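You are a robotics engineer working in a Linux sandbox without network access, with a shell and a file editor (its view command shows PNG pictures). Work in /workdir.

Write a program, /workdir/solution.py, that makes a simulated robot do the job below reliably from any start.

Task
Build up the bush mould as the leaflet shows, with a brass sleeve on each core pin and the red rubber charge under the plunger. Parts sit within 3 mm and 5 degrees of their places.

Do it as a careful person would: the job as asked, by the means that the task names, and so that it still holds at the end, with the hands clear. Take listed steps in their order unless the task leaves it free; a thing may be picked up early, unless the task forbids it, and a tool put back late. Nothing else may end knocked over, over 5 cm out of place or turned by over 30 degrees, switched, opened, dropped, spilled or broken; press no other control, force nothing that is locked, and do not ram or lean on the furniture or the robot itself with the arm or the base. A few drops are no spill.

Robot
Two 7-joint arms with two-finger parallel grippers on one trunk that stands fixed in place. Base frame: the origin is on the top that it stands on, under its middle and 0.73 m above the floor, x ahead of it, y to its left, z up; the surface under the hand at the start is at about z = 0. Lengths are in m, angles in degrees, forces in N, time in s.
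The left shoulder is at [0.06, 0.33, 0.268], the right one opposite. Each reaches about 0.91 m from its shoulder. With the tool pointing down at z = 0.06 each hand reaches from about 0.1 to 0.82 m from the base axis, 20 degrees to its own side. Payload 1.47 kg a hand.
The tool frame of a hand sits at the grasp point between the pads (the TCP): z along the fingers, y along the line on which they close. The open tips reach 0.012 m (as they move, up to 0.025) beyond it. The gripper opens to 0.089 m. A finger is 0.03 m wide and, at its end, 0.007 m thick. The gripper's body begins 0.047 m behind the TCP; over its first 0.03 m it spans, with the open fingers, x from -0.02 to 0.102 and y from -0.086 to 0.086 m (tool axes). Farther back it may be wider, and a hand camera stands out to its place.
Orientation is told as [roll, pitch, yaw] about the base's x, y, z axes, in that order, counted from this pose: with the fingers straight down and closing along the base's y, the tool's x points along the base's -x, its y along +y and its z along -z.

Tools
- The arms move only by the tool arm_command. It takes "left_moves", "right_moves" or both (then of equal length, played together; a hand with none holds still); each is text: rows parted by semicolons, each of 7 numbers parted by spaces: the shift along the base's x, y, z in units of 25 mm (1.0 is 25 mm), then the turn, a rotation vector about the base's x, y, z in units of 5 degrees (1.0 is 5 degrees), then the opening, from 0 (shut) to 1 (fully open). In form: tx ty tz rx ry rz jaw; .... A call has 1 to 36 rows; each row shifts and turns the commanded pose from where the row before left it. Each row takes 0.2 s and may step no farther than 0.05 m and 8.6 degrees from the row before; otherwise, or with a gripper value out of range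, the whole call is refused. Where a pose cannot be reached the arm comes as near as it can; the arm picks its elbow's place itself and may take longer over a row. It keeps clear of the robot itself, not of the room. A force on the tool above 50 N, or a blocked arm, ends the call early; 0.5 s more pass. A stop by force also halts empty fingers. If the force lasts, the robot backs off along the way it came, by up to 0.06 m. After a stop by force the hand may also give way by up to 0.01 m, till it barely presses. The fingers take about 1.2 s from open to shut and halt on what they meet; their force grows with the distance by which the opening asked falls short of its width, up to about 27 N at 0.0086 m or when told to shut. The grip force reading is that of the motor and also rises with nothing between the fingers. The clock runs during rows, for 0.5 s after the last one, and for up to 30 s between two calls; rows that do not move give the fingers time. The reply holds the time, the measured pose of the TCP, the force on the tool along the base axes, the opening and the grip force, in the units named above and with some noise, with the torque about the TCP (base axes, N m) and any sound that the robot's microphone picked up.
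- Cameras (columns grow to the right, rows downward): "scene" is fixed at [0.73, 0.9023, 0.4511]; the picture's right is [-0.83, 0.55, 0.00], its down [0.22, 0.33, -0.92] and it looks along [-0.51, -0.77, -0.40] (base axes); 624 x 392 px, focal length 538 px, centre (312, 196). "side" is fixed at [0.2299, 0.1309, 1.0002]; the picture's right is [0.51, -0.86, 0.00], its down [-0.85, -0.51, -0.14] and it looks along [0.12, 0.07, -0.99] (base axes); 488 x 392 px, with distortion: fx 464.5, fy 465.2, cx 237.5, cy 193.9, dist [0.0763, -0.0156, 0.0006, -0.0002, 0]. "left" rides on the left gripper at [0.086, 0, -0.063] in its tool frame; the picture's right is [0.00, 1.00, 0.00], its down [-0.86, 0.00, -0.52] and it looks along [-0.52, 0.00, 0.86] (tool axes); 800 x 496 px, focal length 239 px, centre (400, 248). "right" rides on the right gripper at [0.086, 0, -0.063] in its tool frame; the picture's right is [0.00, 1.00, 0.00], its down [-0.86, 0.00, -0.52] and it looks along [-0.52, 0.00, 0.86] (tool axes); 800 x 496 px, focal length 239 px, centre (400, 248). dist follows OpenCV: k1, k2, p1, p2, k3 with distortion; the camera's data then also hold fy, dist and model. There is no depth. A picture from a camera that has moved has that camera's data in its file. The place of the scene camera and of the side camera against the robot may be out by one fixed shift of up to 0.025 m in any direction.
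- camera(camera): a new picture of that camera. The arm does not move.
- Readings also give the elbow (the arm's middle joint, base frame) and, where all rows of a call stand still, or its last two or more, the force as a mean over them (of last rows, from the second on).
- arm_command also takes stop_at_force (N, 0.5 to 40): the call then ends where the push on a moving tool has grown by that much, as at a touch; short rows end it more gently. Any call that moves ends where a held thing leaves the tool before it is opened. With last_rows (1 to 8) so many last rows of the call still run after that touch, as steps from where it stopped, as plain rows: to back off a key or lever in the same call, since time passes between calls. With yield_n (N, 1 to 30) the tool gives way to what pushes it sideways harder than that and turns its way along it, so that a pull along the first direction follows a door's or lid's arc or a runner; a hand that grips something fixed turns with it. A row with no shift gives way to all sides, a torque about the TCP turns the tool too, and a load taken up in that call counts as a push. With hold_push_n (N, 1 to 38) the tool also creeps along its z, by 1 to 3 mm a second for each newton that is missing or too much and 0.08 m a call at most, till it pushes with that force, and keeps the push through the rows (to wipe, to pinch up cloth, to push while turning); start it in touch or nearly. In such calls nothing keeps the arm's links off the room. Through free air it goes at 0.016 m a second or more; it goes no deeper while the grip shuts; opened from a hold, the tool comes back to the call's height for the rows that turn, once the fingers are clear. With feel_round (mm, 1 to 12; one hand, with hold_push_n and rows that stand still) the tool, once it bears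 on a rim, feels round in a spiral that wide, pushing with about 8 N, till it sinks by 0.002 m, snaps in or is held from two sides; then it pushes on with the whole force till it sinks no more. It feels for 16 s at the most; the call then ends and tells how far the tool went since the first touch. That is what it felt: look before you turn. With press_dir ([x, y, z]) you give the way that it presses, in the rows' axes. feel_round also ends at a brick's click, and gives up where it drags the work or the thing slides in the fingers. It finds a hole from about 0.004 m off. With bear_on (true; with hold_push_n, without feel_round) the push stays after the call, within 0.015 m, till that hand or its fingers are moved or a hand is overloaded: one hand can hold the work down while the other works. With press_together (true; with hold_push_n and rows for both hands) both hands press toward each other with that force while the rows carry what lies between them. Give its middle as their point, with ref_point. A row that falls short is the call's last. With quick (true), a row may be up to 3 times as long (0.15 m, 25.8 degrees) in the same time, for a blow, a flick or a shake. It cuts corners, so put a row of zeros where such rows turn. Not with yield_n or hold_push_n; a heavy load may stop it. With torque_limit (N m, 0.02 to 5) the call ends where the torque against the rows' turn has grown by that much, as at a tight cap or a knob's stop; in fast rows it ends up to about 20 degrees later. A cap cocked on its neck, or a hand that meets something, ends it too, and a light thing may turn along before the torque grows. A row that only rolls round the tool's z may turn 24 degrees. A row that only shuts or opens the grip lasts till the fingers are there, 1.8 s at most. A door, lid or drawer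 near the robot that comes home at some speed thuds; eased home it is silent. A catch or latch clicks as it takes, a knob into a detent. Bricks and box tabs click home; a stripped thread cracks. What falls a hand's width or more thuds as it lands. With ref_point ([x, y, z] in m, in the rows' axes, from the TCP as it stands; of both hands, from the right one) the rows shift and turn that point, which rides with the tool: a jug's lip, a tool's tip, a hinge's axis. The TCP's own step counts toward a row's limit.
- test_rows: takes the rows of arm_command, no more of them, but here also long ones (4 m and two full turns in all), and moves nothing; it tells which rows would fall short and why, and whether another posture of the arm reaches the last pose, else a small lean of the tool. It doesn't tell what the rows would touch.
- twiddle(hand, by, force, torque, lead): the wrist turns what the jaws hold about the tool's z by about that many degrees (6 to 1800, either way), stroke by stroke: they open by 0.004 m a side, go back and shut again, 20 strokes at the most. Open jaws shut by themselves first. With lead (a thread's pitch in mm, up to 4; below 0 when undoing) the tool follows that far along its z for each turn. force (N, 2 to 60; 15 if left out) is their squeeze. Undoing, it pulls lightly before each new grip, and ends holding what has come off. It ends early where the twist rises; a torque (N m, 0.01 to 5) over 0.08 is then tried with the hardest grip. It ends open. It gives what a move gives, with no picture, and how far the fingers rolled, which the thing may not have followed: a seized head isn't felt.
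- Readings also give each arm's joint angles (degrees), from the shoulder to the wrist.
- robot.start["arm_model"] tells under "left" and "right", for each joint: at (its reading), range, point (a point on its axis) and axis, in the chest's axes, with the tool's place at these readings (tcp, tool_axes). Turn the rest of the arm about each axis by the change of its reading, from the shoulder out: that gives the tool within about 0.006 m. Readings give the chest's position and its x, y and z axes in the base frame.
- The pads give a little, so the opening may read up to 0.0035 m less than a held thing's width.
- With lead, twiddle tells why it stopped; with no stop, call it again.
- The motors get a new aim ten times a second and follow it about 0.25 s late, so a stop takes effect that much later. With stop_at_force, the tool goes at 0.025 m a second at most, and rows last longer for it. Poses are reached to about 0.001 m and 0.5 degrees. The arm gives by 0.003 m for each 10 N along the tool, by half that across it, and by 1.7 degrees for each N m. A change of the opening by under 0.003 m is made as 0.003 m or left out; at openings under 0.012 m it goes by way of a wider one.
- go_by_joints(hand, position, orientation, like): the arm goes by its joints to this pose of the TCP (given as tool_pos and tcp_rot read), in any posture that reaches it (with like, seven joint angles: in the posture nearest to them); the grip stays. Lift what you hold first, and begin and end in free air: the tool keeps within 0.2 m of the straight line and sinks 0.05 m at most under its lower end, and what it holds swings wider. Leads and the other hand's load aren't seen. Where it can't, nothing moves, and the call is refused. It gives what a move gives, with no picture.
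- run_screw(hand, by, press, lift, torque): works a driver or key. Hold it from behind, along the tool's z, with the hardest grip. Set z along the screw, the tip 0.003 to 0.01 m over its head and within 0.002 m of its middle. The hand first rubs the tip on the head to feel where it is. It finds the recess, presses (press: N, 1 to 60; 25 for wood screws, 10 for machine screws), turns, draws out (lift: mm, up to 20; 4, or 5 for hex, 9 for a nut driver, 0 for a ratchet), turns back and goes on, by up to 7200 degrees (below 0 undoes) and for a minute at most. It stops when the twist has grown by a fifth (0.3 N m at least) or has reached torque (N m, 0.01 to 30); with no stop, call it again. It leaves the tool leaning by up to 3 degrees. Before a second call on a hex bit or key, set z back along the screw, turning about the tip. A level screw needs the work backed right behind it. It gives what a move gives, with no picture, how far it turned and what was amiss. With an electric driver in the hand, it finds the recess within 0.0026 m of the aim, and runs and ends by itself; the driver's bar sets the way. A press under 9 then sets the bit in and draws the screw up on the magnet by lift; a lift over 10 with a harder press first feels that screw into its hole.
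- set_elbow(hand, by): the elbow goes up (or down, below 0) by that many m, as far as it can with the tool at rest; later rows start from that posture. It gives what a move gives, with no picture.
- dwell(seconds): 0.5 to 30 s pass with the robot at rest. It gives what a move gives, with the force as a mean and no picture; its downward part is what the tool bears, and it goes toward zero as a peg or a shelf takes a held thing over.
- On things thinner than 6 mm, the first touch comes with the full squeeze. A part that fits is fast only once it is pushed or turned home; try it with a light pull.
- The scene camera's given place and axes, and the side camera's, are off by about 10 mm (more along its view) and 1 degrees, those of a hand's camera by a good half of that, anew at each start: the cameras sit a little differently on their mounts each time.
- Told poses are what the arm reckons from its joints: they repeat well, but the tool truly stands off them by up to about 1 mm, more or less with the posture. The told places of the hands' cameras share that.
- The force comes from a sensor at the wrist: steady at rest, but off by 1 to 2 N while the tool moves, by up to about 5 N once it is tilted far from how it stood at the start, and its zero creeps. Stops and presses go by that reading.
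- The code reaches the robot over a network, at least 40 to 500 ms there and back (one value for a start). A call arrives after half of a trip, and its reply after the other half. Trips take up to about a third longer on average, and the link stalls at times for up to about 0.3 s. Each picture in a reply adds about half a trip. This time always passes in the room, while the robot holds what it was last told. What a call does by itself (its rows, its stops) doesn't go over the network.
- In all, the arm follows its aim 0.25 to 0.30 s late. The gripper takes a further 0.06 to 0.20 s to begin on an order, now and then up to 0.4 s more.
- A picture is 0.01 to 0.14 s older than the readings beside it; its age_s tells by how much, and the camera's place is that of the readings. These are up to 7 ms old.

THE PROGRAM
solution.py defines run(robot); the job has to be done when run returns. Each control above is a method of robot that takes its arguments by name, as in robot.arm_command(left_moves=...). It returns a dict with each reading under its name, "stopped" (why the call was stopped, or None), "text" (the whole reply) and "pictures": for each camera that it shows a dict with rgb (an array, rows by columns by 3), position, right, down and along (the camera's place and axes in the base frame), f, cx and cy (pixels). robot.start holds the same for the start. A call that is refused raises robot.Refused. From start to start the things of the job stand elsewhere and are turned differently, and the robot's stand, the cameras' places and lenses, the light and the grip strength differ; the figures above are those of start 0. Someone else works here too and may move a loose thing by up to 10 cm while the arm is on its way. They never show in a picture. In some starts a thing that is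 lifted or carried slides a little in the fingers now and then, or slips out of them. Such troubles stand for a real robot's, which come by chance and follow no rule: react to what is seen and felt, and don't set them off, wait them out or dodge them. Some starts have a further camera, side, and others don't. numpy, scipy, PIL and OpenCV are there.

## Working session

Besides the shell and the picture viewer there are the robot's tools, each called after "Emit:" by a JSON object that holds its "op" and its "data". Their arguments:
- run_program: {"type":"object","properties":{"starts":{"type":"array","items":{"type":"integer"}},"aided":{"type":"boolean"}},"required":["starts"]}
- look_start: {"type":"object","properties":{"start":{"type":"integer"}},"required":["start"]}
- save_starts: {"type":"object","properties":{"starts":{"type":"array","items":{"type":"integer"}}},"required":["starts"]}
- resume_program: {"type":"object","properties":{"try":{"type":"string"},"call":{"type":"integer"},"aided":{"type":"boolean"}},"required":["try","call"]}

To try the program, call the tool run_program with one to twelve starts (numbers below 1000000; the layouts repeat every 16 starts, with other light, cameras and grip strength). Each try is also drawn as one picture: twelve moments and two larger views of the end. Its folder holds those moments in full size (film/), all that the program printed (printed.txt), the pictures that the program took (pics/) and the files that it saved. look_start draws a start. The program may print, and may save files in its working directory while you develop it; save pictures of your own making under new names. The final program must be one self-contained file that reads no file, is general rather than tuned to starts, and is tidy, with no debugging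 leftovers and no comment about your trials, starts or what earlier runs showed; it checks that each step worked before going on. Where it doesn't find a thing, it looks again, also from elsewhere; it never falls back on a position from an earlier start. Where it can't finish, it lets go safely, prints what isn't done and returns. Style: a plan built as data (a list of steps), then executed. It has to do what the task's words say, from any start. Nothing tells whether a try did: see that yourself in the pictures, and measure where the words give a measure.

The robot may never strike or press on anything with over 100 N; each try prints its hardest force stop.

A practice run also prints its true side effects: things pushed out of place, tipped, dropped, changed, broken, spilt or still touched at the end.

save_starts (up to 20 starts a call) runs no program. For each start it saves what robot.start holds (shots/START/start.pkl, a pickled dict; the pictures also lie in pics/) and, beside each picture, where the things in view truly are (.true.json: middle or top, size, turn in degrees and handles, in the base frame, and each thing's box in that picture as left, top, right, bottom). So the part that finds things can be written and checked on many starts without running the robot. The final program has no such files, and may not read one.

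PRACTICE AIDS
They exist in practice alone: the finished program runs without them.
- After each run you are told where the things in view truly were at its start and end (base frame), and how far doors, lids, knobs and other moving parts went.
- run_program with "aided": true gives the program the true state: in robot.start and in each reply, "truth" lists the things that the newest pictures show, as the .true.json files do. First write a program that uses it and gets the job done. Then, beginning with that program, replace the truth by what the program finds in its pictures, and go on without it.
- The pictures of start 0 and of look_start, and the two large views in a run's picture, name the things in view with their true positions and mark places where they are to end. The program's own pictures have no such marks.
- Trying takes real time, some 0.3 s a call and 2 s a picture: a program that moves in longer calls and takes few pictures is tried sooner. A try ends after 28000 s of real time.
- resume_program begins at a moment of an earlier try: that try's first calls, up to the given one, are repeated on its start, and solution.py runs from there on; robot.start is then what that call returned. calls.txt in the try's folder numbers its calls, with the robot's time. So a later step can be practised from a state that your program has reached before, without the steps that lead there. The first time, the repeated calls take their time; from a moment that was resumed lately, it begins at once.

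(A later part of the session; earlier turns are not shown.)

```bash
cd /workdir && cat src/a_geometry.py src/c_steps.py src/d_arm.py
```

```text
"""Builds up the bush mould as its leaflet shows.

The hand cameras find the parts by their known outlines. Each part is looked at from close by, gripped,
measured again in the fingers, set in its place by feel and checked there before the next one is taken.
"""
import itertools
from dataclasses import dataclass, field, replace

import cv2
import numpy as np
from scipy.spatial.transform import Rotation

# ---------------------------------------------------------------------------------------------------
# Poses: 4 x 4 matrices, lengths in metres, angles in degrees
# ---------------------------------------------------------------------------------------------------

MM = 0.001
DOWN = np.diag([-1.0, 1.0, -1.0, 1.0])


def pose(x=0.0, y=0.0, z=0.0, yaw=0.0, pitch=0.0, roll=0.0):
    out = np.eye(4)
    out[:3, :3] = Rotation.from_euler("ZYX", [yaw, pitch, roll], degrees=True).as_matrix()
    out[:3, 3] = x, y, z
    return out


def twist(step):
    """The pose made of a shift and a rotation vector in radians."""
    out = np.eye(4)
    out[:3, :3] = Rotation.from_rotvec(step[3:]).as_matrix()
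    out[:3, 3] = step[:3]
    return out


def inverse(frame):
    return np.linalg.inv(frame)


def apply(frame, points):
    return np.asarray(points) @ frame[:3, :3].T + frame[:3, 3]


def shifted(frame, x=0.0, y=0.0, z=0.0):
    out = frame.copy()
    out[:3, 3] += x, y, z
    return out


def bearing_of(direction):
    return np.degrees(np.arctan2(direction[1], direction[0]))


def heading(frame):
    return bearing_of(frame[:, 0])


def tilt(frame):
    return np.degrees(np.arccos(np.clip(frame[2, 2], -1, 1)))


def angle_between(a, b):
    return np.degrees(Rotation.from_matrix(a[:3, :3].T @ b[:3, :3]).magnitude())


def distance(a, b):
    return float(np.linalg.norm(a[:3, 3] - b[:3, 3]))


def wrap(angle, period=360.0):
    return (angle + period / 2) % period - period / 2


def unit(vectors):
    return vectors / (np.linalg.norm(vectors, axis=-1, keepdims=True) + 1e-12)


def spaced(start, end, step):
    """Points along a segment, about a step apart, ends included."""
    count = max(2, int(np.linalg.norm(np.subtract(end, start)) / step) + 2)
    return np.linspace(start, end, count)


def corners(low, high):
    return np.array(list(itertools.product(*zip(low, high))))


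def circle(x, y, z, radius, count):
    angles = np.arange(count) * 2 * np.pi / count
    return np.c_[x + radius * np.cos(angles), y + radius * np.sin(angles), np.full(count, z)]


class Setback(Exception):
    """Something didn't go as planned; the step may be tried again."""


# ---------------------------------------------------------------------------------------------------
# The plan: the leaflet's steps in their order
# ---------------------------------------------------------------------------------------------------

@dataclass(frozen=True)
class Step:
    title: str
    shape: Shape
    x: float      # its place along the base
    seat: float   # the height of its underside once it is home
    mouth: float  # the height of its underside when it first meets the mould
    floor: float  # the height of the face that the fingers have to stay above
    tips: tuple   # how far down the part the fingers may reach, the best first
    follows_pot: float = 0.0  # the share of the pot's play that its place goes along with

    @property
    def drops_in(self):
        """Whether the part falls the last bit, because the fingers can't go down with it."""
        return self.seat + self.tips[0] < self.floor

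    @property
    def hides_mould(self):
        """Whether the part is so large that the camera can't see the mould past it."""
        return self.shape.length > 0.1


PLAN = ([Step(f"core pin {n}", CORE_PIN, x, 0.010, 0.028, 0.028, (0.027,)) for n, x in enumerate(CORE_PLACES, 1)]
        + [Step(f"sleeve {n}", SLEEVE, x, 0.028, 0.053, 0.028, (0.009, 0.013)) for n, x in enumerate(CORE_PLACES, 1)]
        + [Step(f"guide pin {n}", GUIDE_PIN, x, 0.010, 0.028, 0.028, (0.044,)) for n, x in enumerate(GUIDE_PLACES, 1)]
        + [Step("cavity plate", PLATE, 0, 0.028, 0.074, 0.028, (0.009, 0.014)),
           Step("transfer pot", POT, 0, 0.054, 0.074, 0.054, (0.008, 0.013)),
           Step("rubber charge", CHARGE, 0, 0.060, 0.078, 0.078, (0.005,), follows_pot=0.5),
           Step("plunger", PLUNGER, 0, 0.071, 0.078, 0.078, (0.014,), follows_pot=0.8)])
TOLERANCE, TURN_TOLERANCE = 0.003, 5.0


# ---------------------------------------------------------------------------------------------------
# The arms
# ---------------------------------------------------------------------------------------------------

FULL_OPENING = 0.0887
ROW_SHIFT, ROW_TURN, ROWS_A_CALL = 0.025, 5.0, 36
JOINT_LOW = np.array([-165, -105, -165, 36, -120, 8, -166])
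JOINT_HIGH = np.array([165, 105, 165, 179, 120, 165, 166])
FACING_IN = pose(yaw=180) @ DOWN
PARKED = {"left": (65, 0.30, 0.40), "right": (-15, 0.26, 0.40)}  # bearing, radius and height about the shoulder


def tip_reach(opening):
    """How far the finger tips stand beyond the TCP; they swing on 55 mm links."""
    return -0.0297 + np.sqrt(0.055 ** 2 - (opening / 2 - 0.009) ** 2)


def finger_boxes(opening):
    """Both fingers with their links, as boxes (low, high) in the tool frame."""
    tip, inner = tip_reach(opening), opening / 2
    outer = min(inner + 0.05, 0.087)
    one = [((-0.015, inner, tip - 0.012), (0.015, inner + 0.007, tip)),
           ((-0.015, inner, tip - 0.046), (0.015, inner + 0.014, tip - 0.012)),
           ((-0.014, inner, tip - 0.056), (0.014, inner + 0.026, tip - 0.040)),
           ((-0.014, inner, -0.090), (0.014, outer, tip - 0.056))]
    return one + [((lo[0], -hi[1], lo[2]), (hi[0], -lo[1], hi[2])) for lo, hi in one]


PALM_BOX = ((-0.028, -0.054, -0.090), (0.028, 0.054, -0.045))
HAND_BOXES = [PALM_BOX,
              ((-0.039, -0.055, -0.175), (0.039, 0.055, -0.085)),
              ((-0.058, -0.019, -0.125), (-0.025, 0.019, -0.073)),
              ((0.035, -0.016, -0.125), (0.108, 0.016, -0.056))]
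HAND_CORNERS = np.vstack([corners(*box) for box in HAND_BOXES])


def camera_pose(picture):
    out = np.eye(4)
    out[:3, :3] = Rotation.from_matrix(np.c_[picture["right"], picture["down"], picture["along"]]).as_matrix()
    out[:3, 3] = picture["position"]
    return out


class Arm:
    """One arm: its kinematics, its newest readings and its moves."""

    def __init__(self, robot, name):
        self.robot, self.name = robot, name
        model, chest = robot.start["arm_model"][name], np.array(robot.start["chest position"])
        self.model_angles = np.array(model["at"])
        self.points = np.array(model["point"]) + chest
        self.axes = unit(np.array(model["axis"]))
        self.model_tool = np.eye(4)
        self.model_tool[:3, :3] = Rotation.from_matrix(np.array(model["tool_axes"]).T).as_matrix()
        self.model_tool[:3, 3] = np.array(model["tcp"]) + chest
        self.shoulder = self.points[0]
        self.side = np.sign(self.shoulder[1])
        self.parked = self.from_polar(*PARKED[name])
        self.jaw = 1.0
        self.read(robot.start)
        self.mount = inverse(self.tool) @ camera_pose(robot.start["pictures"][name])  # the camera in the tool frame
        self.calibrated = False
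        self.fell_short = False
        self.tried = []        # tool poses that were aimed at in this step; a retry prefers others
        self.held = None       # the thing in the fingers
        self.hold = None       # its pose in the tool frame, as last seen
        self.firm_hold = None  # and as it was gripped, or after it last slid

    @property
    def load(self):
        """The held thing where it now is."""
        return self.held and Thing(self.held.shape, self.tool @ self.hold)

    @property
    def grips(self):
        """Whether the held thing keeps the fingers apart."""
        return self.opening > self.held.shape.width - 0.0045

    @property
    def twisted(self):
        """Whether the arm has wound itself far out of its elbow-up posture."""
        return np.abs(self.angles - self.postures(self.tool)[0][0])[2::2].max() > 75

    def read(self, reply):
        roll, pitch, yaw = reply[self.name + "_tcp_rot"]
        self.tool = pose(*reply[self.name + "_tool_pos"], yaw, pitch, roll) @ DOWN
        self.angles = np.array(reply[self.name + "_joint angles"])
        self.force = np.array(reply[self.name + "_ft_force"])
        self.opening = reply[self.name + "_gripper_width"]
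        self.squeeze = reply[self.name + "_grasp_force"]
        log_reply(self, reply)  #DEV
        return reply["stopped"]

    def forward(self, angles):
        """Tool poses, joint points and joint axes for a batch of postures."""
        turns = np.radians(np.atleast_2d(angles) - self.model_angles)
        rotation, shift = np.tile(np.eye(3), (len(turns), 1, 1)), np.zeros((len(turns), 3))
        points, axes = [], []
        for point, axis, turn in zip(self.points, self.axes, turns.T):
            points.append(rotation @ point + shift)
            axes.append(rotation @ axis)
            rotation = rotation @ Rotation.from_rotvec(turn[:, None] * axis).as_matrix()
            shift = points[-1] - rotation @ point
        tools = np.tile(np.eye(4), (len(turns), 1, 1))
        tools[:, :3, :3] = rotation @ self.model_tool[:3, :3]
        tools[:, :3, 3] = rotation @ self.model_tool[:3, 3] + shift
        return tools, np.stack(points, 1), np.stack(axes, 1)

    def postures(self, tools):
        """Elbow-up postures for a batch of tool poses, and which of them are within reach and limits."""
        tools = np.array(tools).reshape(-1, 4, 4)
        out = tools[:, :3, 3] - 0.25 * tools[:, :3, 2] - self.shoulder
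        bearing = np.degrees(np.arctan2(out[:, 1], out[:, 0]))
        spin = wrap(np.degrees(np.arctan2(-tools[:, 0, 1], tools[:, 1, 1])) - bearing - 180)
        angles = np.tile([0.0, 0.0, 0.0, 130.0, 0.0, 55.0, 0.0], (len(tools), 1))
        angles[:, 0], angles[:, 6] = self.axes[0, 2] * bearing, -self.axes[0, 2] * spin
        moving = np.array([1, 1, 0, 1, 1, 1, 1])
        for _ in range(22):
            now, points, axes = self.forward(angles)
            turn = Rotation.from_matrix(tools[:, :3, :3] @ now[:, :3, :3].transpose(0, 2, 1)).as_rotvec()
            error = np.c_[tools[:, :3, 3] - now[:, :3, 3], 0.3 * turn]
            if np.abs(error).max() < 1e-4:
                break
            rates = np.concatenate([np.cross(axes, now[:, None, :3, 3] - points), 0.3 * axes], 2) * moving[:, None]
            damped = rates.transpose(0, 2, 1) @ rates + 5e-5 * np.eye(6)
            step = (rates @ np.linalg.solve(damped, error[..., None]))[..., 0]
            angles += np.degrees(step * np.minimum(1, 0.4 / (np.abs(step).max(1, keepdims=True) + 1e-9)))
        angles[:, 6] = wrap(angles[:, 6])
        within = ((angles > JOINT_LOW) & (angles < JOINT_HIGH)).all(1)
        return angles, within & (np.linalg.norm(error, axis=1) < 0.5 * MM)

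    def links(self, angles):
        """Balls (centres, radii) that cover the arm from its upper arm to its flange."""
        tools, points, _ = self.forward(angles)
        flange = tools[:, :3, 3] - 0.18 * tools[:, :3, 2]
        limbs = [(points[:, 1], points[:, 3], 0.075), (points[:, 3], points[:, 5], 0.068),
                 (points[:, 6] - 0.1 * tools[:, :3, 2], flange, 0.045)]
        shares = np.linspace(0, 1, 8)[1:]
        centres = [a + share * (b - a) for a, b, _ in limbs for share in shares]
        return np.stack(centres, 1), np.repeat([limb[2] for limb in limbs], len(shares))

    def to_polar(self, tool):
        """A tool pose as bearing, radius, height, spin, pitch and roll about the shoulder."""
        x, y = tool[:2, 3] - self.shoulder[:2]
        bearing = np.degrees(np.arctan2(y, x))
        local = (pose(yaw=-bearing) @ tool @ inverse(FACING_IN))[:3, :3]
        return np.r_[bearing, np.hypot(x, y), tool[2, 3], Rotation.from_matrix(local).as_euler("ZYX", degrees=True)]

    def from_polar(self, bearing, radius, z, spin=0.0, pitch=0.0, roll=0.0):
        return pose(*self.shoulder[:2], yaw=bearing) @ pose(radius, 0, z, spin, pitch, roll) @ FACING_IN

    def rows(self, path):
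        """The rows that lead from the present pose through the poses of a path."""
        rows, last = [], self.tool
        for tool in path:
            shift = (tool[:3, 3] - last[:3, 3]) / ROW_SHIFT
            turn = Rotation.from_matrix(tool[:3, :3] @ last[:3, :3].T).as_rotvec(degrees=True) / ROW_TURN
            count = int(max(np.linalg.norm(shift) / 1.9, np.linalg.norm(turn) / 1.65)) + 1
            rows += [" ".join(f"{value:.4f}" for value in [*shift / count, *turn / count, self.jaw])] * count
            last = tool
        return rows

    def follow(self, path, **options):
        """Moves through the poses of a path; gives the reason if it was stopped."""
        rows = self.rows(path + [path[-1]] * 2)
        for first in range(0, len(rows), ROWS_A_CALL):
            moves = {self.name + "_moves": ";".join(rows[first:first + ROWS_A_CALL])}
            stopped = self.read(self.robot.arm_command(**moves, **options))
            if stopped:
                return stopped
        return None

    def straight(self, goal, step=0.02, **options):
        """Moves along a straight line, by about a step each row."""
        turn = Rotation.from_matrix(goal[:3, :3] @ self.tool[:3, :3].T).as_rotvec()
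        shift = goal[:3, 3] - self.tool[:3, 3]
        count = int(max(np.linalg.norm(shift) / step, np.degrees(np.linalg.norm(turn)) / 5)) + 1
        path = []
        for share in np.arange(1, count + 1) / count:
            tool = twist(np.r_[0, 0, 0, share * turn]) @ self.tool
            tool[:3, 3] = self.tool[:3, 3] + share * shift
            path.append(tool)
        return self.follow(path, **options)

    def by_joints(self, goal):
        """Goes to a pose in the elbow-up posture; tells whether the robot found a way."""
        angles, _ = self.postures(goal)
        turn = Rotation.from_matrix((goal @ DOWN)[:3, :3]).as_euler("xyz", degrees=True)
        try:
            return not self.read(self.robot.go_by_joints(hand=self.name, position=goal[:3, 3].tolist(),
                                                         orientation=turn.tolist(), like=angles[0].tolist()))
        except self.robot.Refused:
            return False

    def lift_elbow(self):
        """Brings the elbow back up if it has swung aside."""
        if abs(self.angles[2]) > 25:
            log("elbow")  #DEV
            self.read(self.robot.set_elbow(hand=self.name, by=0.1))

    def unwind(self):
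        """Takes the hand high and near the shoulder, and from there into the parked posture."""
        log("UNWIND", self.angles.round().tolist())  #DEV
        bearing, radius, _, *turn = self.to_polar(self.tool)
        if not (self.straight(shifted(self.tool, z=0.1))
                or self.straight(self.from_polar(bearing, min(radius, 0.35), 0.42, *turn))):
            self.by_joints(self.parked)

    def set_opening(self, opening):
        self.jaw = float(np.clip(opening / FULL_OPENING, 0, 1))
        self.follow([self.tool])

    def release(self):
        self.held = None
        self.set_opening(self.opening + 0.009)

    def look(self):
        return View(self.robot.camera(camera=self.name)["pictures"][self.name], self)
```

```bash
cd /workdir && cat src/i_hands.py src/z_dev.py; cat tmp/resume.py; cat tmp/stack.py; cat tmp/brief.sh; tail -40 solution.py
```

```text
# ---------------------------------------------------------------------------------------------------
# Moving about and looking
# ---------------------------------------------------------------------------------------------------

# Tool poses about the shoulder: bearing, radius, height, spin, pitch
TOUR = [(-45, 0.27, 0.33, 0, 0), (10, 0.27, 0.33, 0, 0), (25, 0.45, 0.33, 0, -15), (-10, 0.52, 0.33, 0, -15),
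        (-42, 0.55, 0.33, 0, -15), (-40, 0.48, 0.33, -90, 0), (-5, 0.45, 0.33, -90, 0), (5, 0.45, 0.33, 90, 0),
        (-30, 0.48, 0.33, 90, 0)]
SWEEP = [(bearing, 0.3, 0.33, spin, 0) for spin, bearings in ((0, (-60, -20, 20, 60)), (90, (45, 0, -45))) for bearing in bearings]

# Tool poses about a place that is looked at: spin, height, sideways shift
ALL_ROUND = ((0, 0.16, 0), (-100, 0.13, 0), (-50, 0.075, 0), (40, 0.13, 0), (110, 0.075, 0))
FROM_THREE_SIDES = ((0, 0.16, 0.06), (-90, 0.14, -0.06), (90, 0.14, -0.06))


class Hands:
    """Both arms, one of them at work, and their ways about the bench."""

    def __init__(self, robot, bench):
        self.arms = self.left, self.right = Arm(robot, "left"), Arm(robot, "right")
        self.arm, self.bench = self.left, bench

    def room(self, arm, without=None):
        return Room(arm, self.arms, [thing for thing in self.bench.scene if thing not in (without, arm.held)])

    def route(self, goal):
        arm = self.arm
        return self.room(arm).route(goal, max(arm.opening, arm.jaw * FULL_OPENING))

    def heed(self, stopped):
        if stopped:
            slipped = self.arm.held and not self.arm.grips
            raise Setback("the part has slipped out of the fingers" if slipped else "something is in the way")

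    def follow(self, path):
        self.heed(self.arm.follow(path))

    def go(self, goal, roughly=False):
        """Takes the hand at work along a free route to a pose."""
        arm = self.arm
        self.rise()
        arm.lift_elbow()
        if arm.fell_short or arm.twisted:
            arm.unwind()
        if not arm.held and arm.opening > arm.jaw * FULL_OPENING + 0.005:
            self.follow([arm.tool])
        path = self.route(goal)
        if path is None:
            raise Setback("there is no free route")
        self.follow(path)
        arm.fell_short = distance(arm.tool, goal) > 0.004 or angle_between(arm.tool, goal) > 2.5
        if arm.fell_short and not roughly:
            raise Setback("the hand didn't get where it was sent")

    def creep(self, goal, step=0.005):
        """A straight move that ends at the first touch."""
        self.heed(self.arm.straight(goal, step, stop_at_force=5))

    def align(self, goal):
        """Brings the tool closely to a pose; it comes in the same way each time, so that the joints' play repeats."""
        arm = self.arm
        away = shifted(goal, *1.2 * MM * unit(np.cross((0, 0, 1), goal[:3, 3] - arm.shoulder))[:2], 3 * MM)
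        for _ in range(3):
            if np.linalg.norm((arm.tool - goal)[:2, 3]) < 0.45 * MM and angle_between(arm.tool, goal) < 0.6:
                return
            self.follow([away, away, goal])

    def rise(self):
        """Lifts the hand till it and its load are clear of everything on the bench."""
        arm = self.arm
        height = TRAVEL_HEIGHT - min(lowest_tip(arm.tool, 0.02), arm.load.bottom if arm.held else np.inf)
        if height > 0.003:
            way = self.room(arm).way_up(arm.tool, arm.opening, max(height, 0.012))[0]
            self.follow([shifted(arm.tool, z=0.002), shifted(arm.tool, z=0.006)] + way)

    def park(self):
        self.go(self.arm.parked)

    def engage(self, arm):
        """Makes an arm the one at work, with its camera calibrated and the other one out of the way."""
        if arm is not self.arm:
            self.park()
            self.arm = arm
        if not arm.calibrated and self.bench.base not in self.bench.missing:
            self.calibrate()

    def unfold(self):
        """Brings both arms from wherever they stand into their elbow-up postures."""
        for arm in (self.right, self.left):
            arm.jaw = 0.15
            arm.straight(shifted(arm.tool, z=max(0.38 - arm.tool[2, 3], 0)))
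        self.right.by_joints(self.right.parked)
        self.left.by_joints(self.left.from_polar(*TOUR[0]))

    def tour(self, stops):
        """Pictures of the bench from some poses about the shoulder."""
        views = []
        for bearing, *rest in stops:
            tool = self.arm.from_polar(self.arm.side * bearing, *rest)
            if self.route(tool):
                self.go(tool, roughly=True)
                views.append(self.arm.look())
        return views

    def views_of(self, place, stops):
        """Pictures of a place from above, from as near to some stops as the arm can come."""
        arm, room, views = self.arm, self.room(self.arm), []
        bearing = arm.to_polar(pose(*place) @ DOWN)[0]
        for spin, height, side in stops:
            for rise, lean in itertools.product((0, 0.06, 0.14), (0, -15, 15, -30, 30)):
                tool = pose(*place, bearing, lean) @ pose(0, 0, height + rise, spin) @ FACING_IN @ pose(-0.02, side)
                if (lowest_tip(tool, 0.02) > TRAVEL_HEIGHT + 0.04 * bool(arm.held)
                        and room.gap([tool], arm.jaw * FULL_OPENING) > 0.015 and self.route(tool)):
                    self.go(tool, roughly=True)
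                    views.append(arm.look())
                    break
        return views

    def survey(self):
        """Finds all things, and roughly how the left camera sits; what isn't plain to see stays missing."""
        bench, views = self.bench, self.tour(TOUR)
        if len(views) < 3:
            raise Setback("the bench can't be looked over")
        rough = Chart(views, WORK_AREA, 0.005)
        landmarks = [Thing(shape, frame) for shape in (BASE, POT) for frame, _ in rough.best_poses(template(shape), 180, 1)]
        fit(views, [resting([landmark]) for landmark in landmarks], (), 10, self.left)
        charts = Chart(views, WORK_AREA, 0.0025), Chart(views, LEAFLET_AREA, 0.004)
        for thing in list(bench.missing):
            found = bench.sightings(views, charts[thing is bench.leaflet], thing, 5 if thing.shape.radius else 3, NUDGES if thing is bench.leaflet else STAY)
            log_sightings("found", thing, found)  #DEV
            if found:
                bench.accept(thing, found[0])
                if found[0].merit < FOUND and thing is not bench.leaflet:
                    bench.lose(thing)
        bench.spots = charts[0].bare_spots([thing for thing in bench.scene if thing is not bench.leaflet])

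    def calibrate(self):
        """Finds how the camera of the arm at work sits, from pictures of the mould from all round."""
        arm, bench = self.arm, self.bench
        things, arm.jaw = bench.group(bench.base), 0.6
        views = self.views_of((*bench.base.pose[:2, 3], max(thing.top for thing in things)), ALL_ROUND)
        if len(views) < 3:
            raise Setback("the mould can't be looked at from all round")
        known, mount, results = bench.base.pose, arm.mount, []
        for shift in [np.zeros(3), *0.012 * np.eye(3), *-0.012 * np.eye(3)]:
            arm.mount = mount @ pose(*shift)
            move_group(things, known)
            for reach in (10, 3):
                fit(views, [resting(things)], bench.scene, reach, arm)
            results.append((np.median([support([view], things, bench.scene) for view in views]), arm.mount, bench.base.pose))
            log("calibrate", arm.name, show(arm.mount @ pose(yaw=-90)), show(bench.base.pose), [round(support([view], things, bench.scene), 2) for view in views])  #DEV
            if results[-1][0] > SURE:
                break
        share, arm.mount, seen = max(results, key=lambda result: result[0])
        if share < LIKELY:
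            arm.mount = mount
            move_group(things, known)
            bench.lose(bench.base)
            raise Setback("the mould isn't where it was")
        move_group(things, pose(*seen[:2, 3], 0, heading(seen)))
        arm.calibrated = True

    def look_round(self, place, within):
        """Pictures of a place from three sides, and their chart so far around it."""
        bench, views = self.bench, self.views_of((*place[:2], 0.02), FROM_THREE_SIDES)
        for holder in (bench.base, bench.block):
            if views and holder not in bench.missing and np.linalg.norm(holder.middle - place) < 0.15:
                bench.observe(holder, views)
        return views, Chart(views, (place[:2] - within, place[:2] + within), 0.0015)

    def searches(self, thing):
        """Pictures and charts in which a missing thing may show: of its last place, then of ever more of the bench."""
        self.engage(self.arm)
        yield self.look_round(thing.middle, 0.2)
        for arm, stops in ((self.left, TOUR), (self.left, SWEEP), (self.right, SWEEP)):
            if not self.arm.held:
                self.engage(arm)
            views = self.tour(stops)
            yield views, Chart(views, REACHED_AREA, 0.0025)

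    def seek(self, thing):
        """Looks for a missing thing, and looks again from close by wherever it seems to show."""
        bench = self.bench
        for views, chart in self.searches(thing):
            found = bench.sightings(views, chart, thing, 5, NUDGES, fallen=True) if views else []
            log_sightings("seek", thing, found)  #DEV
            for sighting in [sighting for sighting in found if sighting.support > 0.35][:3]:
                views, chart = self.look_round(Thing(thing.shape, sighting.pose).middle, 0.03)
                close = bench.sightings(views, chart, thing, 2, NUDGES, fallen=True) if len(views) > 1 else []
                log_sightings("close", thing, close)  #DEV
                if any(sighting.support > PLAIN for sighting in close):
                    bench.accept(thing, max(close, key=lambda sighting: sighting.support))
                    return
        raise Setback(f"the {thing.shape.name} can't be found")




import pickle, time, traceback
LOG = {"job": None, "views": [], "file": None, "truth": None, "last": {}}
TRUE_NAMES = {"mould base": "base", "mould plunger": "plunger", "mould leaflet": "leaflet"}


def show(frame):
    import warnings; warnings.simplefilter("ignore")
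    return "(%.1f %.1f %.1f | %.1f %.1f %.1f)" % (*frame[:3, 3] * 1000, *Rotation.from_matrix(frame[:3, :3]).as_euler("ZYX", degrees=True))


def log(*words):
    if LOG["file"] is None:
        LOG["file"] = open("log.txt", "w")
    LOG["file"].write(" ".join("%.2f" % w if isinstance(w, float) and abs(w) > .1 else str(w) for w in words) + "\n")
    LOG["file"].flush()


def log_sightings(tag, thing, found):
    log(tag, thing.shape.name, *["%s%s%s %.2f*%.2f" % ((Thing(thing.shape, f.pose).middle * 1000).round().astype(int).tolist(), "u" if tilt(f.pose) < 20 else "l", "S" if f.holder else "", f.support, f.score) for f in found[:3]])


def start_log(job):
    LOG["job"] = job


def log_reply(arm, reply):
    log("    %.1f %s %s F%s T%s w%.1f g%.0f j%s %s" % (reply["time_s"], arm.name[0], show(arm.tool @ DOWN), arm.force.round(1).tolist(),
        np.round(reply[arm.name + "_ft_torque"], 2).tolist(), arm.opening * 1000, arm.squeeze, arm.angles[[2, 3, 6]].round().astype(int).tolist(), (reply["stopped"] or "")[:160]))
    sounds = [l for l in reply.get("text", "").splitlines() if "sound" in l.lower() or "heard" in l.lower()]
    if sounds: log("SOUND", sounds)
    if reply["stopped"] and "as much as was asked" not in reply["stopped"]: log("STOPPED", reply["stopped"][:200])


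def true_things():
    truth = LOG["truth"] or []
    return truth.get("things", []) if isinstance(truth, dict) else truth


def log_hold(view):
    near = [t for t in true_things() if TRUE_NAMES.get(t["name"], t["name"]) == view.load.shape.name]
    if near:
        t = min(near, key=lambda t: np.linalg.norm(np.array(t["centre"]) - view.load.middle))
        log("   true-est", ((np.array(t["centre"]) - view.load.middle) @ view.tool[:3, :3] * 1000).round(1).tolist(), "tilt true", t["tilt"], "est %.1f" % tilt(view.load.pose))


def log_view(view, picture):
    job = LOG["job"]
    index = len(LOG["views"])
    LOG["views"].append(dict(pic={k: v for k, v in picture.items() if k != "rgb"}, arm=view.arm.name, tool=view.tool, mount=view.arm.mount, opening=view.opening,
                             scene=[(t.shape.name, t.pose, t.holder and t.holder.shape.name, t is view.arm.held) for t in job.bench.scene], hold=view.arm.hold, firm=view.arm.firm_hold, truth=true_things()))
    log("    view", index)
    pickle.dump(LOG["views"], open("views.pkl", "wb"))


class Spy:
    def __init__(self, robot):
        self.robot = robot

    def __getattr__(self, name):
        return getattr(self.robot, name)

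    def camera(self, **args):
        reply = self.robot.camera(**args)
        LOG["truth"] = reply.get("truth")
        return reply


real_run = run


def run(robot):
    try:
        real_run(Spy(robot))
    except Exception:
        log(traceback.format_exc())
        print(traceback.format_exc()[-300:])
# usage: resume.py RUN "log text" [steps]   -> appends a state-restoring run() to the dev build; prints the call number
import sys,pickle,re,base64,glob,subprocess,numpy as np
run,text=sys.argv[1:3];count=int(sys.argv[3]) if len(sys.argv)>3 else 99
d=glob.glob(f'/workdir/runs/*{run}')[-1];L=open(d+'/log.txt').read().splitlines()
k=next(i for i,l in enumerate(L) if text in l)
t=[float(m.group(1)) for l in L[:k] if (m:=re.match(r' +([\d.]+) [lr] ',l))][-1]
last={m.group(1):1 for l in L[:k] if (m:=re.match(r' +[\d.]+ ([lr]) ',l))};who=[m.group(1) for l in L[:k] if (m:=re.match(r' +[\d.]+ ([lr]) ',l))][-1]
vi=next(int(l.split()[1]) for l in L[k:] if l.startswith('    view')) if any(l.startswith('    view') for l in L[k:]) else -1
M=pickle.load(open(d+'/views.pkl','rb'));m=M[vi]
call=[int(l.split()[0]) for l in open(d+'/calls.txt') if l[0].isdigit() and float(l.split()[1])<=t+0.06 and 'camera' not in l][-1]
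st=pickle.load(open('/workdir/shots/0/start.pkl','rb'))
for p in st['pictures'].values(): p.pop('rgb')
st={k:v for k,v in st.items() if k not in('text','truth')}
state=dict(start=st,scene=m['scene'],who=who,arms={x['arm']:x['mount'] for x in M[:vi%len(M)]})
subprocess.run('/workdir/build.sh')
open('/workdir/solution.py','a').write(f'''

def real_run(robot):
    import base64, types
    S = pickle.loads(base64.b64decode({base64.b64encode(pickle.dumps(state))!r}))
    fake = types.SimpleNamespace(**{{n: getattr(robot, n) for n in ("arm_command", "camera", "go_by_joints", "set_elbow", "dwell", "Refused")}}, start=S["start"])
    job = Job(fake); start_log(job); bench = job.bench
    free = list(bench.things)
    for name, frame, holder, held in S["scene"]:
        thing = next(t for t in free if t.shape.name == name); free.remove(thing)
        thing.pose, thing.holder = frame, {{"base": bench.base, "pin block": bench.block, None: None}}[holder]
    for thing in free: thing.holder = None
    bench.missing = free
    grid = np.mgrid[0.2:0.6:0.02, -0.05:0.45:0.02].reshape(2, -1).T
    bench.spots = np.c_[grid, np.full(len(grid), 0.2)]
    for arm in job.hands.arms:
        arm.read(robot.start); arm.jaw = arm.opening / FULL_OPENING
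        if arm.name in S["arms"]:
            arm.mount, arm.calibrated = S["arms"][arm.name], True
        if arm.name[0] == S["who"]: job.hands.arm = arm
    if "HOOK" in globals(): HOOK(job)
    for step in [step for step in PLAN if not bench.is_done(step)][:{count}]:
        if not job.carry_out(step): print("FAILED", step.title); break
        log("==== done:", step.title)
    job.withdraw()
''')
print('try',d.split('/')[-1],'call',call,'time',t)
import pickle,sys,glob,numpy as np
for d in sys.argv[1:]:
    M=pickle.load(open(d+'/views.pkl','rb'))
    # truth of the upper parts in the base's frame, after each was placed
    out={}
    for m in M:
        T={}
        for t in m['truth']: T.setdefault(t['name'],t)
        if 'mould base' in T: b=T['mould base']
        placed=[n for n,p,h,hd in m['scene'] if h=='base']
        a=np.radians(b['yaw']);R=np.array([[np.cos(a),np.sin(a)],[-np.sin(a),np.cos(a)]])
        for n,k in (('cavity plate',)*2,('transfer pot',)*2,('rubber charge',)*2,('plunger','mould plunger')):
            if n in placed and k in T: out[n]=(R@(np.array(T[k]['centre'][:2])-b['centre'][:2])*1000).round(1).tolist()
    print(d[5:],out)
#!/bin/bash
# key lines of a run's log
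grep -E "SETBACK|STOPPED|SOUND|SLID|INJECT|^seek|^close|put down|Traceback|Error|File|^grip.*(right)|doubt" $1/log.txt | cut -c1-${2:-170}
        thing.pose, thing.holder = frame, {"base": bench.base, "pin block": bench.block, None: None}[holder]
    for thing in free: thing.holder = None
    bench.missing = free
    grid = np.mgrid[0.2:0.6:0.02, -0.05:0.45:0.02].reshape(2, -1).T
    bench.spots = np.c_[grid, np.full(len(grid), 0.2)]
    for arm in job.hands.arms:
        arm.read(robot.start); arm.jaw = arm.opening / FULL_OPENING
        if arm.name in S["arms"]:
            arm.mount, arm.calibrated = S["arms"][arm.name], True
        if arm.name[0] == S["who"]: job.hands.arm = arm
    if "HOOK" in globals(): HOOK(job)
    for step in [step for step in PLAN if not bench.is_done(step)][:0]:
        if not job.carry_out(step): print("FAILED", step.title); break
        log("==== done:", step.title)
    job.withdraw()


def HOOK(job):
    hands, bench = job.hands, job.bench
    arm, step = hands.arm, PLAN[-2]
    thing = next(t for t in bench.things if t.shape is CHARGE)
    def measure():
        arm.jaw = 0.4
        views = hands.views_of(thing.middle, FROM_THREE_SIDES)
        bench.observe(bench.base, views)
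        s = bench.in_socket(thing, bench.base.pose @ pose(z=0.06), bench.base, views)
        thing.pose = s.pose
        log("TRUE", [(t["name"], t["centre"], t["yaw"]) for t in true_things() if t["name"] in ("rubber charge", "transfer pot", "mould base")])
    measure()
    for by, force in (((0.003, 0), 3), ((-0.003, 0.002), 3), ((0, -0.002), 6)):
        arm.jaw = 0.0
        tool = raised(thing.pose @ DOWN, thing.top + 0.012)
        hands.go(raised(tool, TRAVEL_HEIGHT))
        hands.creep(tool)
        hands.align(tool)
        log("touch", arm.straight(shifted(tool, z=-0.016), 0.001, stop_at_force=2))
        move = apply(bench.base.pose, (*by, 0)) - bench.base.pose[:3, 3]
        arm.follow([arm.tool] * 3 + [shifted(arm.tool, *move * share) for share in (0.25, 0.5, 0.75, 1)], hold_push_n=force)
        hands.rise()
        measure()
```

```bash
cd /workdir && cat src/b_shapes.py; grep -E "TRUE|in socket|touch" runs/023*/log.txt | cut -c1-260
```

```text
# ---------------------------------------------------------------------------------------------------
# The things on the bench; each one's frame lies under its middle, x along its length
# ---------------------------------------------------------------------------------------------------

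@dataclass(frozen=True)
class Shape:
    name: str
    colour: str
    height: float
    boxes: tuple = ()   # length, width, bottom, top; the topmost last
    holes: tuple = ()   # x, y, radius
    pocket: tuple = ()  # length, width
    rounding: float = 0.0
    radius: float = 0.0
    bore: float = 0.0

    @property
    def width(self):
        return 2 * self.radius or self.boxes[-1][1]

    @property
    def length(self):
        return 2 * self.radius or self.boxes[-1][0]


CORE_PLACES, GUIDE_PLACES = (-0.034, 0.0, 0.034), (-0.069, 0.069)
CORE_STORE = ((-0.042, -0.023), (0.0, -0.023), (0.042, -0.023))
GUIDE_STORE = ((-0.028, 0.023), (0.028, 0.023))
STORE_FLOOR, CHAMFER, TAPER = 0.004, 0.001, 0.0012

GUIDE_HOLES = tuple((x, 0, 0.0073) for x in GUIDE_PLACES)
BASE = Shape("base", "dark", 0.028, ((0.170, 0.080, 0, 0.028),),
             GUIDE_HOLES + tuple((x, 0, 0.00525) for x in CORE_PLACES))
PLATE = Shape("cavity plate", "steel", 0.026, ((0.170, 0.054, 0, 0.026),),
              GUIDE_HOLES + tuple((x, 0, 0.013) for x in CORE_PLACES))
POT = Shape("transfer pot", "blue", 0.024, ((0.170, 0.054, 0, 0.024),), GUIDE_HOLES, (0.092, 0.030))
CHARGE = Shape("rubber charge", "red", 0.011, ((0.078, 0.022, 0, 0.011),), rounding=0.002)
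PLUNGER = Shape("plunger", "steel", 0.027, ((0.090, 0.028, 0, 0.017), (0.104, 0.042, 0.017, 0.027)))
BLOCK = Shape("pin block", "", 0.018, ((0.125, 0.080, 0, 0.018),),
              tuple((*at, 0.006) for at in CORE_STORE) + tuple((*at, 0.008) for at in GUIDE_STORE))
CORE_PIN = Shape("core pin", "steel", 0.043, radius=0.005)
GUIDE_PIN = Shape("guide pin", "dark", 0.064, radius=0.007)
SLEEVE = Shape("brass sleeve", "brass", 0.025, radius=0.008, bore=0.0054)
LEAFLET = Shape("leaflet", "", 0.265)
STORES = {CORE_PIN: CORE_STORE, GUIDE_PIN: GUIDE_STORE}


def on_leaflet(x, up):
    """The point of the leaflet's leaning face that lies so far up from its foot."""
    return np.array([x, -0.0965 + up * np.cos(np.radians(62)), up * np.sin(np.radians(62))])


LEAFLET_RULES = (0.0, 0.009, 0.096, 0.184, 0.270, 0.301)


def straight_edges(shape):
    if shape is LEAFLET:
        return ([(on_leaflet(-0.2, up), on_leaflet(0.2, up)) for up in LEAFLET_RULES]
                + [(on_leaflet(x, 0.009), on_leaflet(x, 0.27)) for x in (-0.21, -0.201, 0, 0.201, 0.21)])
    boxes = shape.boxes + ((shape.pocket + (shape.height, shape.height),) if shape.pocket else ())
    edges = []
    for length, width, bottom, top in boxes:
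        ends = np.unique(corners((-length / 2, -width / 2, bottom), (length / 2, width / 2, top)), axis=0)
        edges += [(a, b) for a, b in itertools.combinations(ends, 2) if np.count_nonzero(a != b) == 1]
    return edges


def along_edges(edges, step):
    """Points along straight edges, and the edges' directions there."""
    points = [spaced(a, b, step) for a, b in edges]
    return (np.vstack([(row[1:] + row[:-1]) / 2 for row in points]),
            np.vstack([unit(np.diff(row, axis=0)) for row in points]))


def along_loop(loop, step):
    """Evenly spaced points along a closed line, and its directions there."""
    loop = np.vstack([loop, loop[:1]])
    run = np.r_[0, np.cumsum(np.linalg.norm(np.diff(loop, axis=0), axis=1))]
    at = np.linspace(0, run[-1], max(10, int(run[-1] / step)), endpoint=False) + 1e-6
    segment = np.searchsorted(run, at) - 1
    directions = unit(loop[segment + 1] - loop[segment])
    return loop[segment] + directions * (at - run[segment])[:, None], directions


def hole_mouth(x, y, z, radius, eye):
    """The rim of a chamfered bore as it shows from an eye, drawn on the face around it."""
    throat = circle(x, y, z - CHAMFER, radius, 32)
    seen = throat + (eye - throat) * CHAMFER / max(eye[2] - z + CHAMFER, 0.005) - (x, y, z)
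    out = np.linalg.norm(seen, axis=1, keepdims=True)
    return seen * np.minimum(1, (radius + CHAMFER) / out) + (x, y, z)


def silhouette(shape, eye):
    """The outer line of a rod or a rounded box as it shows from an eye."""
    if shape.radius:
        taper, length = (0.0, 0.0) if shape.bore else (TAPER, 0.0025)
        hull = np.vstack([circle(0, 0, z, shape.radius - inset, 40) for z, inset in
                          ((0, taper), (length, 0), (shape.height - length, 0), (shape.height, taper))])
    else:
        half = np.array([shape.length, shape.width, shape.height]) / 2 - shape.rounding
        ball = np.vstack([circle(0, 0, np.sin(up), np.cos(up), 12) for up in np.radians(range(-90, 91, 18))])
        hull = (corners(-half, half)[:, None] + shape.rounding * ball).reshape(-1, 3) + (0, 0, shape.height / 2)
    ahead = unit(np.array([0, 0, shape.height / 2]) - eye)
    across = np.linalg.svd(ahead[None])[2][1:]
    flat = (hull - eye) @ across.T / ((hull - eye) @ ahead)[:, None]
    return hull[cv2.convexHull(flat.astype(np.float32), returnPoints=False)[:, 0]]


def outline(shape, eye, step):
    """The edges that can show from an eye: points, directions and whether the left side is the darker one."""
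    if shape.radius or shape.rounding:
        parts = [(*along_loop(silhouette(shape, eye), step / 2), False)]
        for z, facing in ((shape.height, 1), (0.0, -1)):
            if shape.radius and facing * (eye[2] - z) > 0.3 * np.hypot(*eye[:2]):
                end = circle(0, 0, z, shape.bore or shape.radius - TAPER, 32)[::facing]
                parts.append((*along_loop(end, step / 2), bool(shape.bore)))
    else:
        parts = [(*along_edges(straight_edges(shape), step * (3 if shape is LEAFLET else 1)), False)]
        if eye[2] > shape.height:
            parts += [(*along_loop(hole_mouth(x, y, shape.height, radius, eye), step), True)
                      for x, y, radius in shape.holes]
    return (np.vstack([part[0] for part in parts]), np.vstack([part[1] for part in parts]),
            np.concatenate([np.full(len(part[0]), part[2]) for part in parts]))


def crosses_box(eye, points, low, high):
    """Which of the sight lines from an eye to points pass through a box."""
    rays = points - eye + 1e-12
    near, far = (np.asarray(low) - eye) / rays, (np.asarray(high) - eye) / rays
    return np.maximum(np.minimum(near, far).max(1), 0) < np.minimum(np.maximum(near, far).min(1), 1)


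def crosses_rod(eye, points, radius, bottom, top):
    rays = points - eye + 1e-12
    limits = np.sort(np.c_[(bottom - eye[2]) / rays[:, 2], (top - eye[2]) / rays[:, 2]], axis=1).clip(0, 1)
    nearest = np.clip(-(rays[:, :2] @ eye[:2]) / (rays[:, :2] ** 2).sum(1), *limits.T)
    return (limits[:, 0] < limits[:, 1]) & (np.linalg.norm(eye[:2] + nearest[:, None] * rays[:, :2], axis=1) < radius)


@dataclass(eq=False)
class Thing:
    shape: Shape
    pose: np.ndarray
    holder: object = None  # the block or the base that it is set into

    @property
    def middle(self):
        return apply(self.pose, (0, 0, self.shape.height / 2))

    @property
    def bottom(self):
        return self.skin()[:, 2].min()

    @property
    def top(self):
        return self.skin()[:, 2].max()

    @property
    def upright(self):
        return tilt(self.pose) < 20

    def contains(self, points, grown=0.0):
        shape, local = self.shape, apply(inverse(self.pose), points)
        aside = (np.linalg.norm(local[..., :2], axis=-1) - shape.radius if shape.radius else
                 (np.abs(local[..., :2]) - (shape.length / 2, shape.width / 2)).max(-1))
        return np.maximum(aside, np.abs(local[..., 2] - shape.height / 2) - shape.height / 2) < grown

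    def overlaps(self, other):
        return self.shape is not LEAFLET and (other.contains(self.skin(), -0.003).any() or other.contains(self.middle))

    def hides(self, eye, points, grown=0.0):
        """Which points are hidden from an eye by this thing, taken so much larger."""
        shape, back = self.shape, inverse(self.pose)
        eye, points = apply(back, eye), apply(back, points)
        if shape.radius:
            return crosses_rod(eye, points, shape.radius + grown + 0.3 * MM, 0, shape.height)
        hidden, inset = np.zeros(len(points), bool), 0.2 * MM + shape.rounding / 3 - grown
        for length, width, bottom, top in shape.boxes:
            half = np.array([length, width]) / 2 - inset
            hidden |= crosses_box(eye, points, (*-half, bottom + inset), (*half, top - inset))
        if shape.pocket:
            half = np.array(shape.pocket) / 2
            inside = (np.abs(points[:, :2]) < half).all(1) & (points[:, 2] > 0.004)
            hidden &= ~(inside & crosses_box(eye, points, (*-half, shape.height - 0.1 * MM), (*half, shape.height)))
        return hidden

    def skin(self):
        """Points all over its surface."""
        shape = self.shape
        if shape is LEAFLET:
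            far = 1 if np.linalg.norm(apply(self.pose, (1, 0, 0))) > np.linalg.norm(apply(self.pose, (-1, 0, 0))) else -1
            ups = np.linspace(0, 0.301, 26)
            face = [spaced(on_leaflet(-0.215 * far, up), on_leaflet(0.6 * far, up), 0.012) for up in ups]
            cheek = [spaced(row[0], (row[0, 0], 0.1, row[0, 2]), 0.012) for row in face]
            return apply(self.pose, np.vstack(face + cheek))
        if shape.radius:
            return apply(self.pose, np.vstack([circle(0, 0, z, shape.radius, 10)
                                               for z in np.linspace(0, shape.height, 10)]))
        points = [along_edges(straight_edges(shape), 0.005)[0]]
        points += [spaced((-shape.length / 2, y, shape.height), (shape.length / 2, y, shape.height), 0.007)
                   for y in np.arange(-shape.width / 2, shape.width / 2, 0.007)]
        return apply(self.pose, np.vstack(points))


def settled(shape, turn):
    """A thing's pose when it is turned so and rests on the level, with its middle over the origin."""
    thing = Thing(shape, turn)
    return shifted(turn, *-thing.middle[:2], -thing.bottom)


def on_side(shape):
    """The pose of a thing that has fallen over and lies along x."""
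    if shape.radius:
        return settled(shape, pose(pitch=90))
    foot, head = shape.boxes[0], shape.boxes[-1]
    return settled(shape, pose(roll=np.degrees(np.arctan2(head[2] or 1, (head[1] - foot[1]) / 2))))


in socket rubber charge (-0.3 -0.8 0.8 | 1.0 -0.0 0.0) 0.77 (0.9 -0.8 1.4 | 0.7 4.8 -0.0) 0.77
TRUE [('mould base', [0.509, -0.027, 0.014], 99.0), ('transfer pot', [0.509, -0.026, 0.066], -81.0), ('rubber charge', [0.509, -0.027, 0.066], 100.0)]
touch stopped in row 16 (left hand): the force on the tool changed by as much as was asked; the commanded pose now lies on the row's line, as far along as the tool got
in socket rubber charge (3.1 0.2 0.4 | 1.3 -0.0 -0.0) 0.74 (3.8 0.2 1.8 | 1.0 4.9 -0.0) 0.79
TRUE [('mould base', [0.509, -0.027, 0.014], 99.0), ('transfer pot', [0.509, -0.026, 0.066], -81.0), ('rubber charge', [0.508, -0.024, 0.066], 100.0)]
touch stopped in row 16 (left hand): the force on the tool changed by as much as was asked; the commanded pose now lies on the row's line, as far along as the tool got
in socket rubber charge (0.7 1.4 0.4 | 0.9 -0.1 -0.0) 0.81 (1.7 1.4 1.2 | 0.9 4.6 -0.1) 0.80
TRUE [('mould base', [0.509, -0.027, 0.014], 99.0), ('transfer pot', [0.509, -0.026, 0.066], -81.0), ('rubber charge', [0.507, -0.027, 0.066], 100.0)]
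touch stopped in row 18 (left hand): the force on the tool changed by as much as was asked; the commanded pose now lies on the row's line, as far along as the tool got
in socket rubber charge (0.9 0.9 0.9 | 1.0 -0.2 0.0) 0.80 (1.9 1.0 1.8 | 0.8 4.6 -0.0) 0.78
TRUE [('mould base', [0.509, -0.027, 0.014], 99.0), ('transfer pot', [0.51, -0.026, 0.066], -81.0), ('rubber charge', [0.508, -0.027, 0.066], 100.0)]
```

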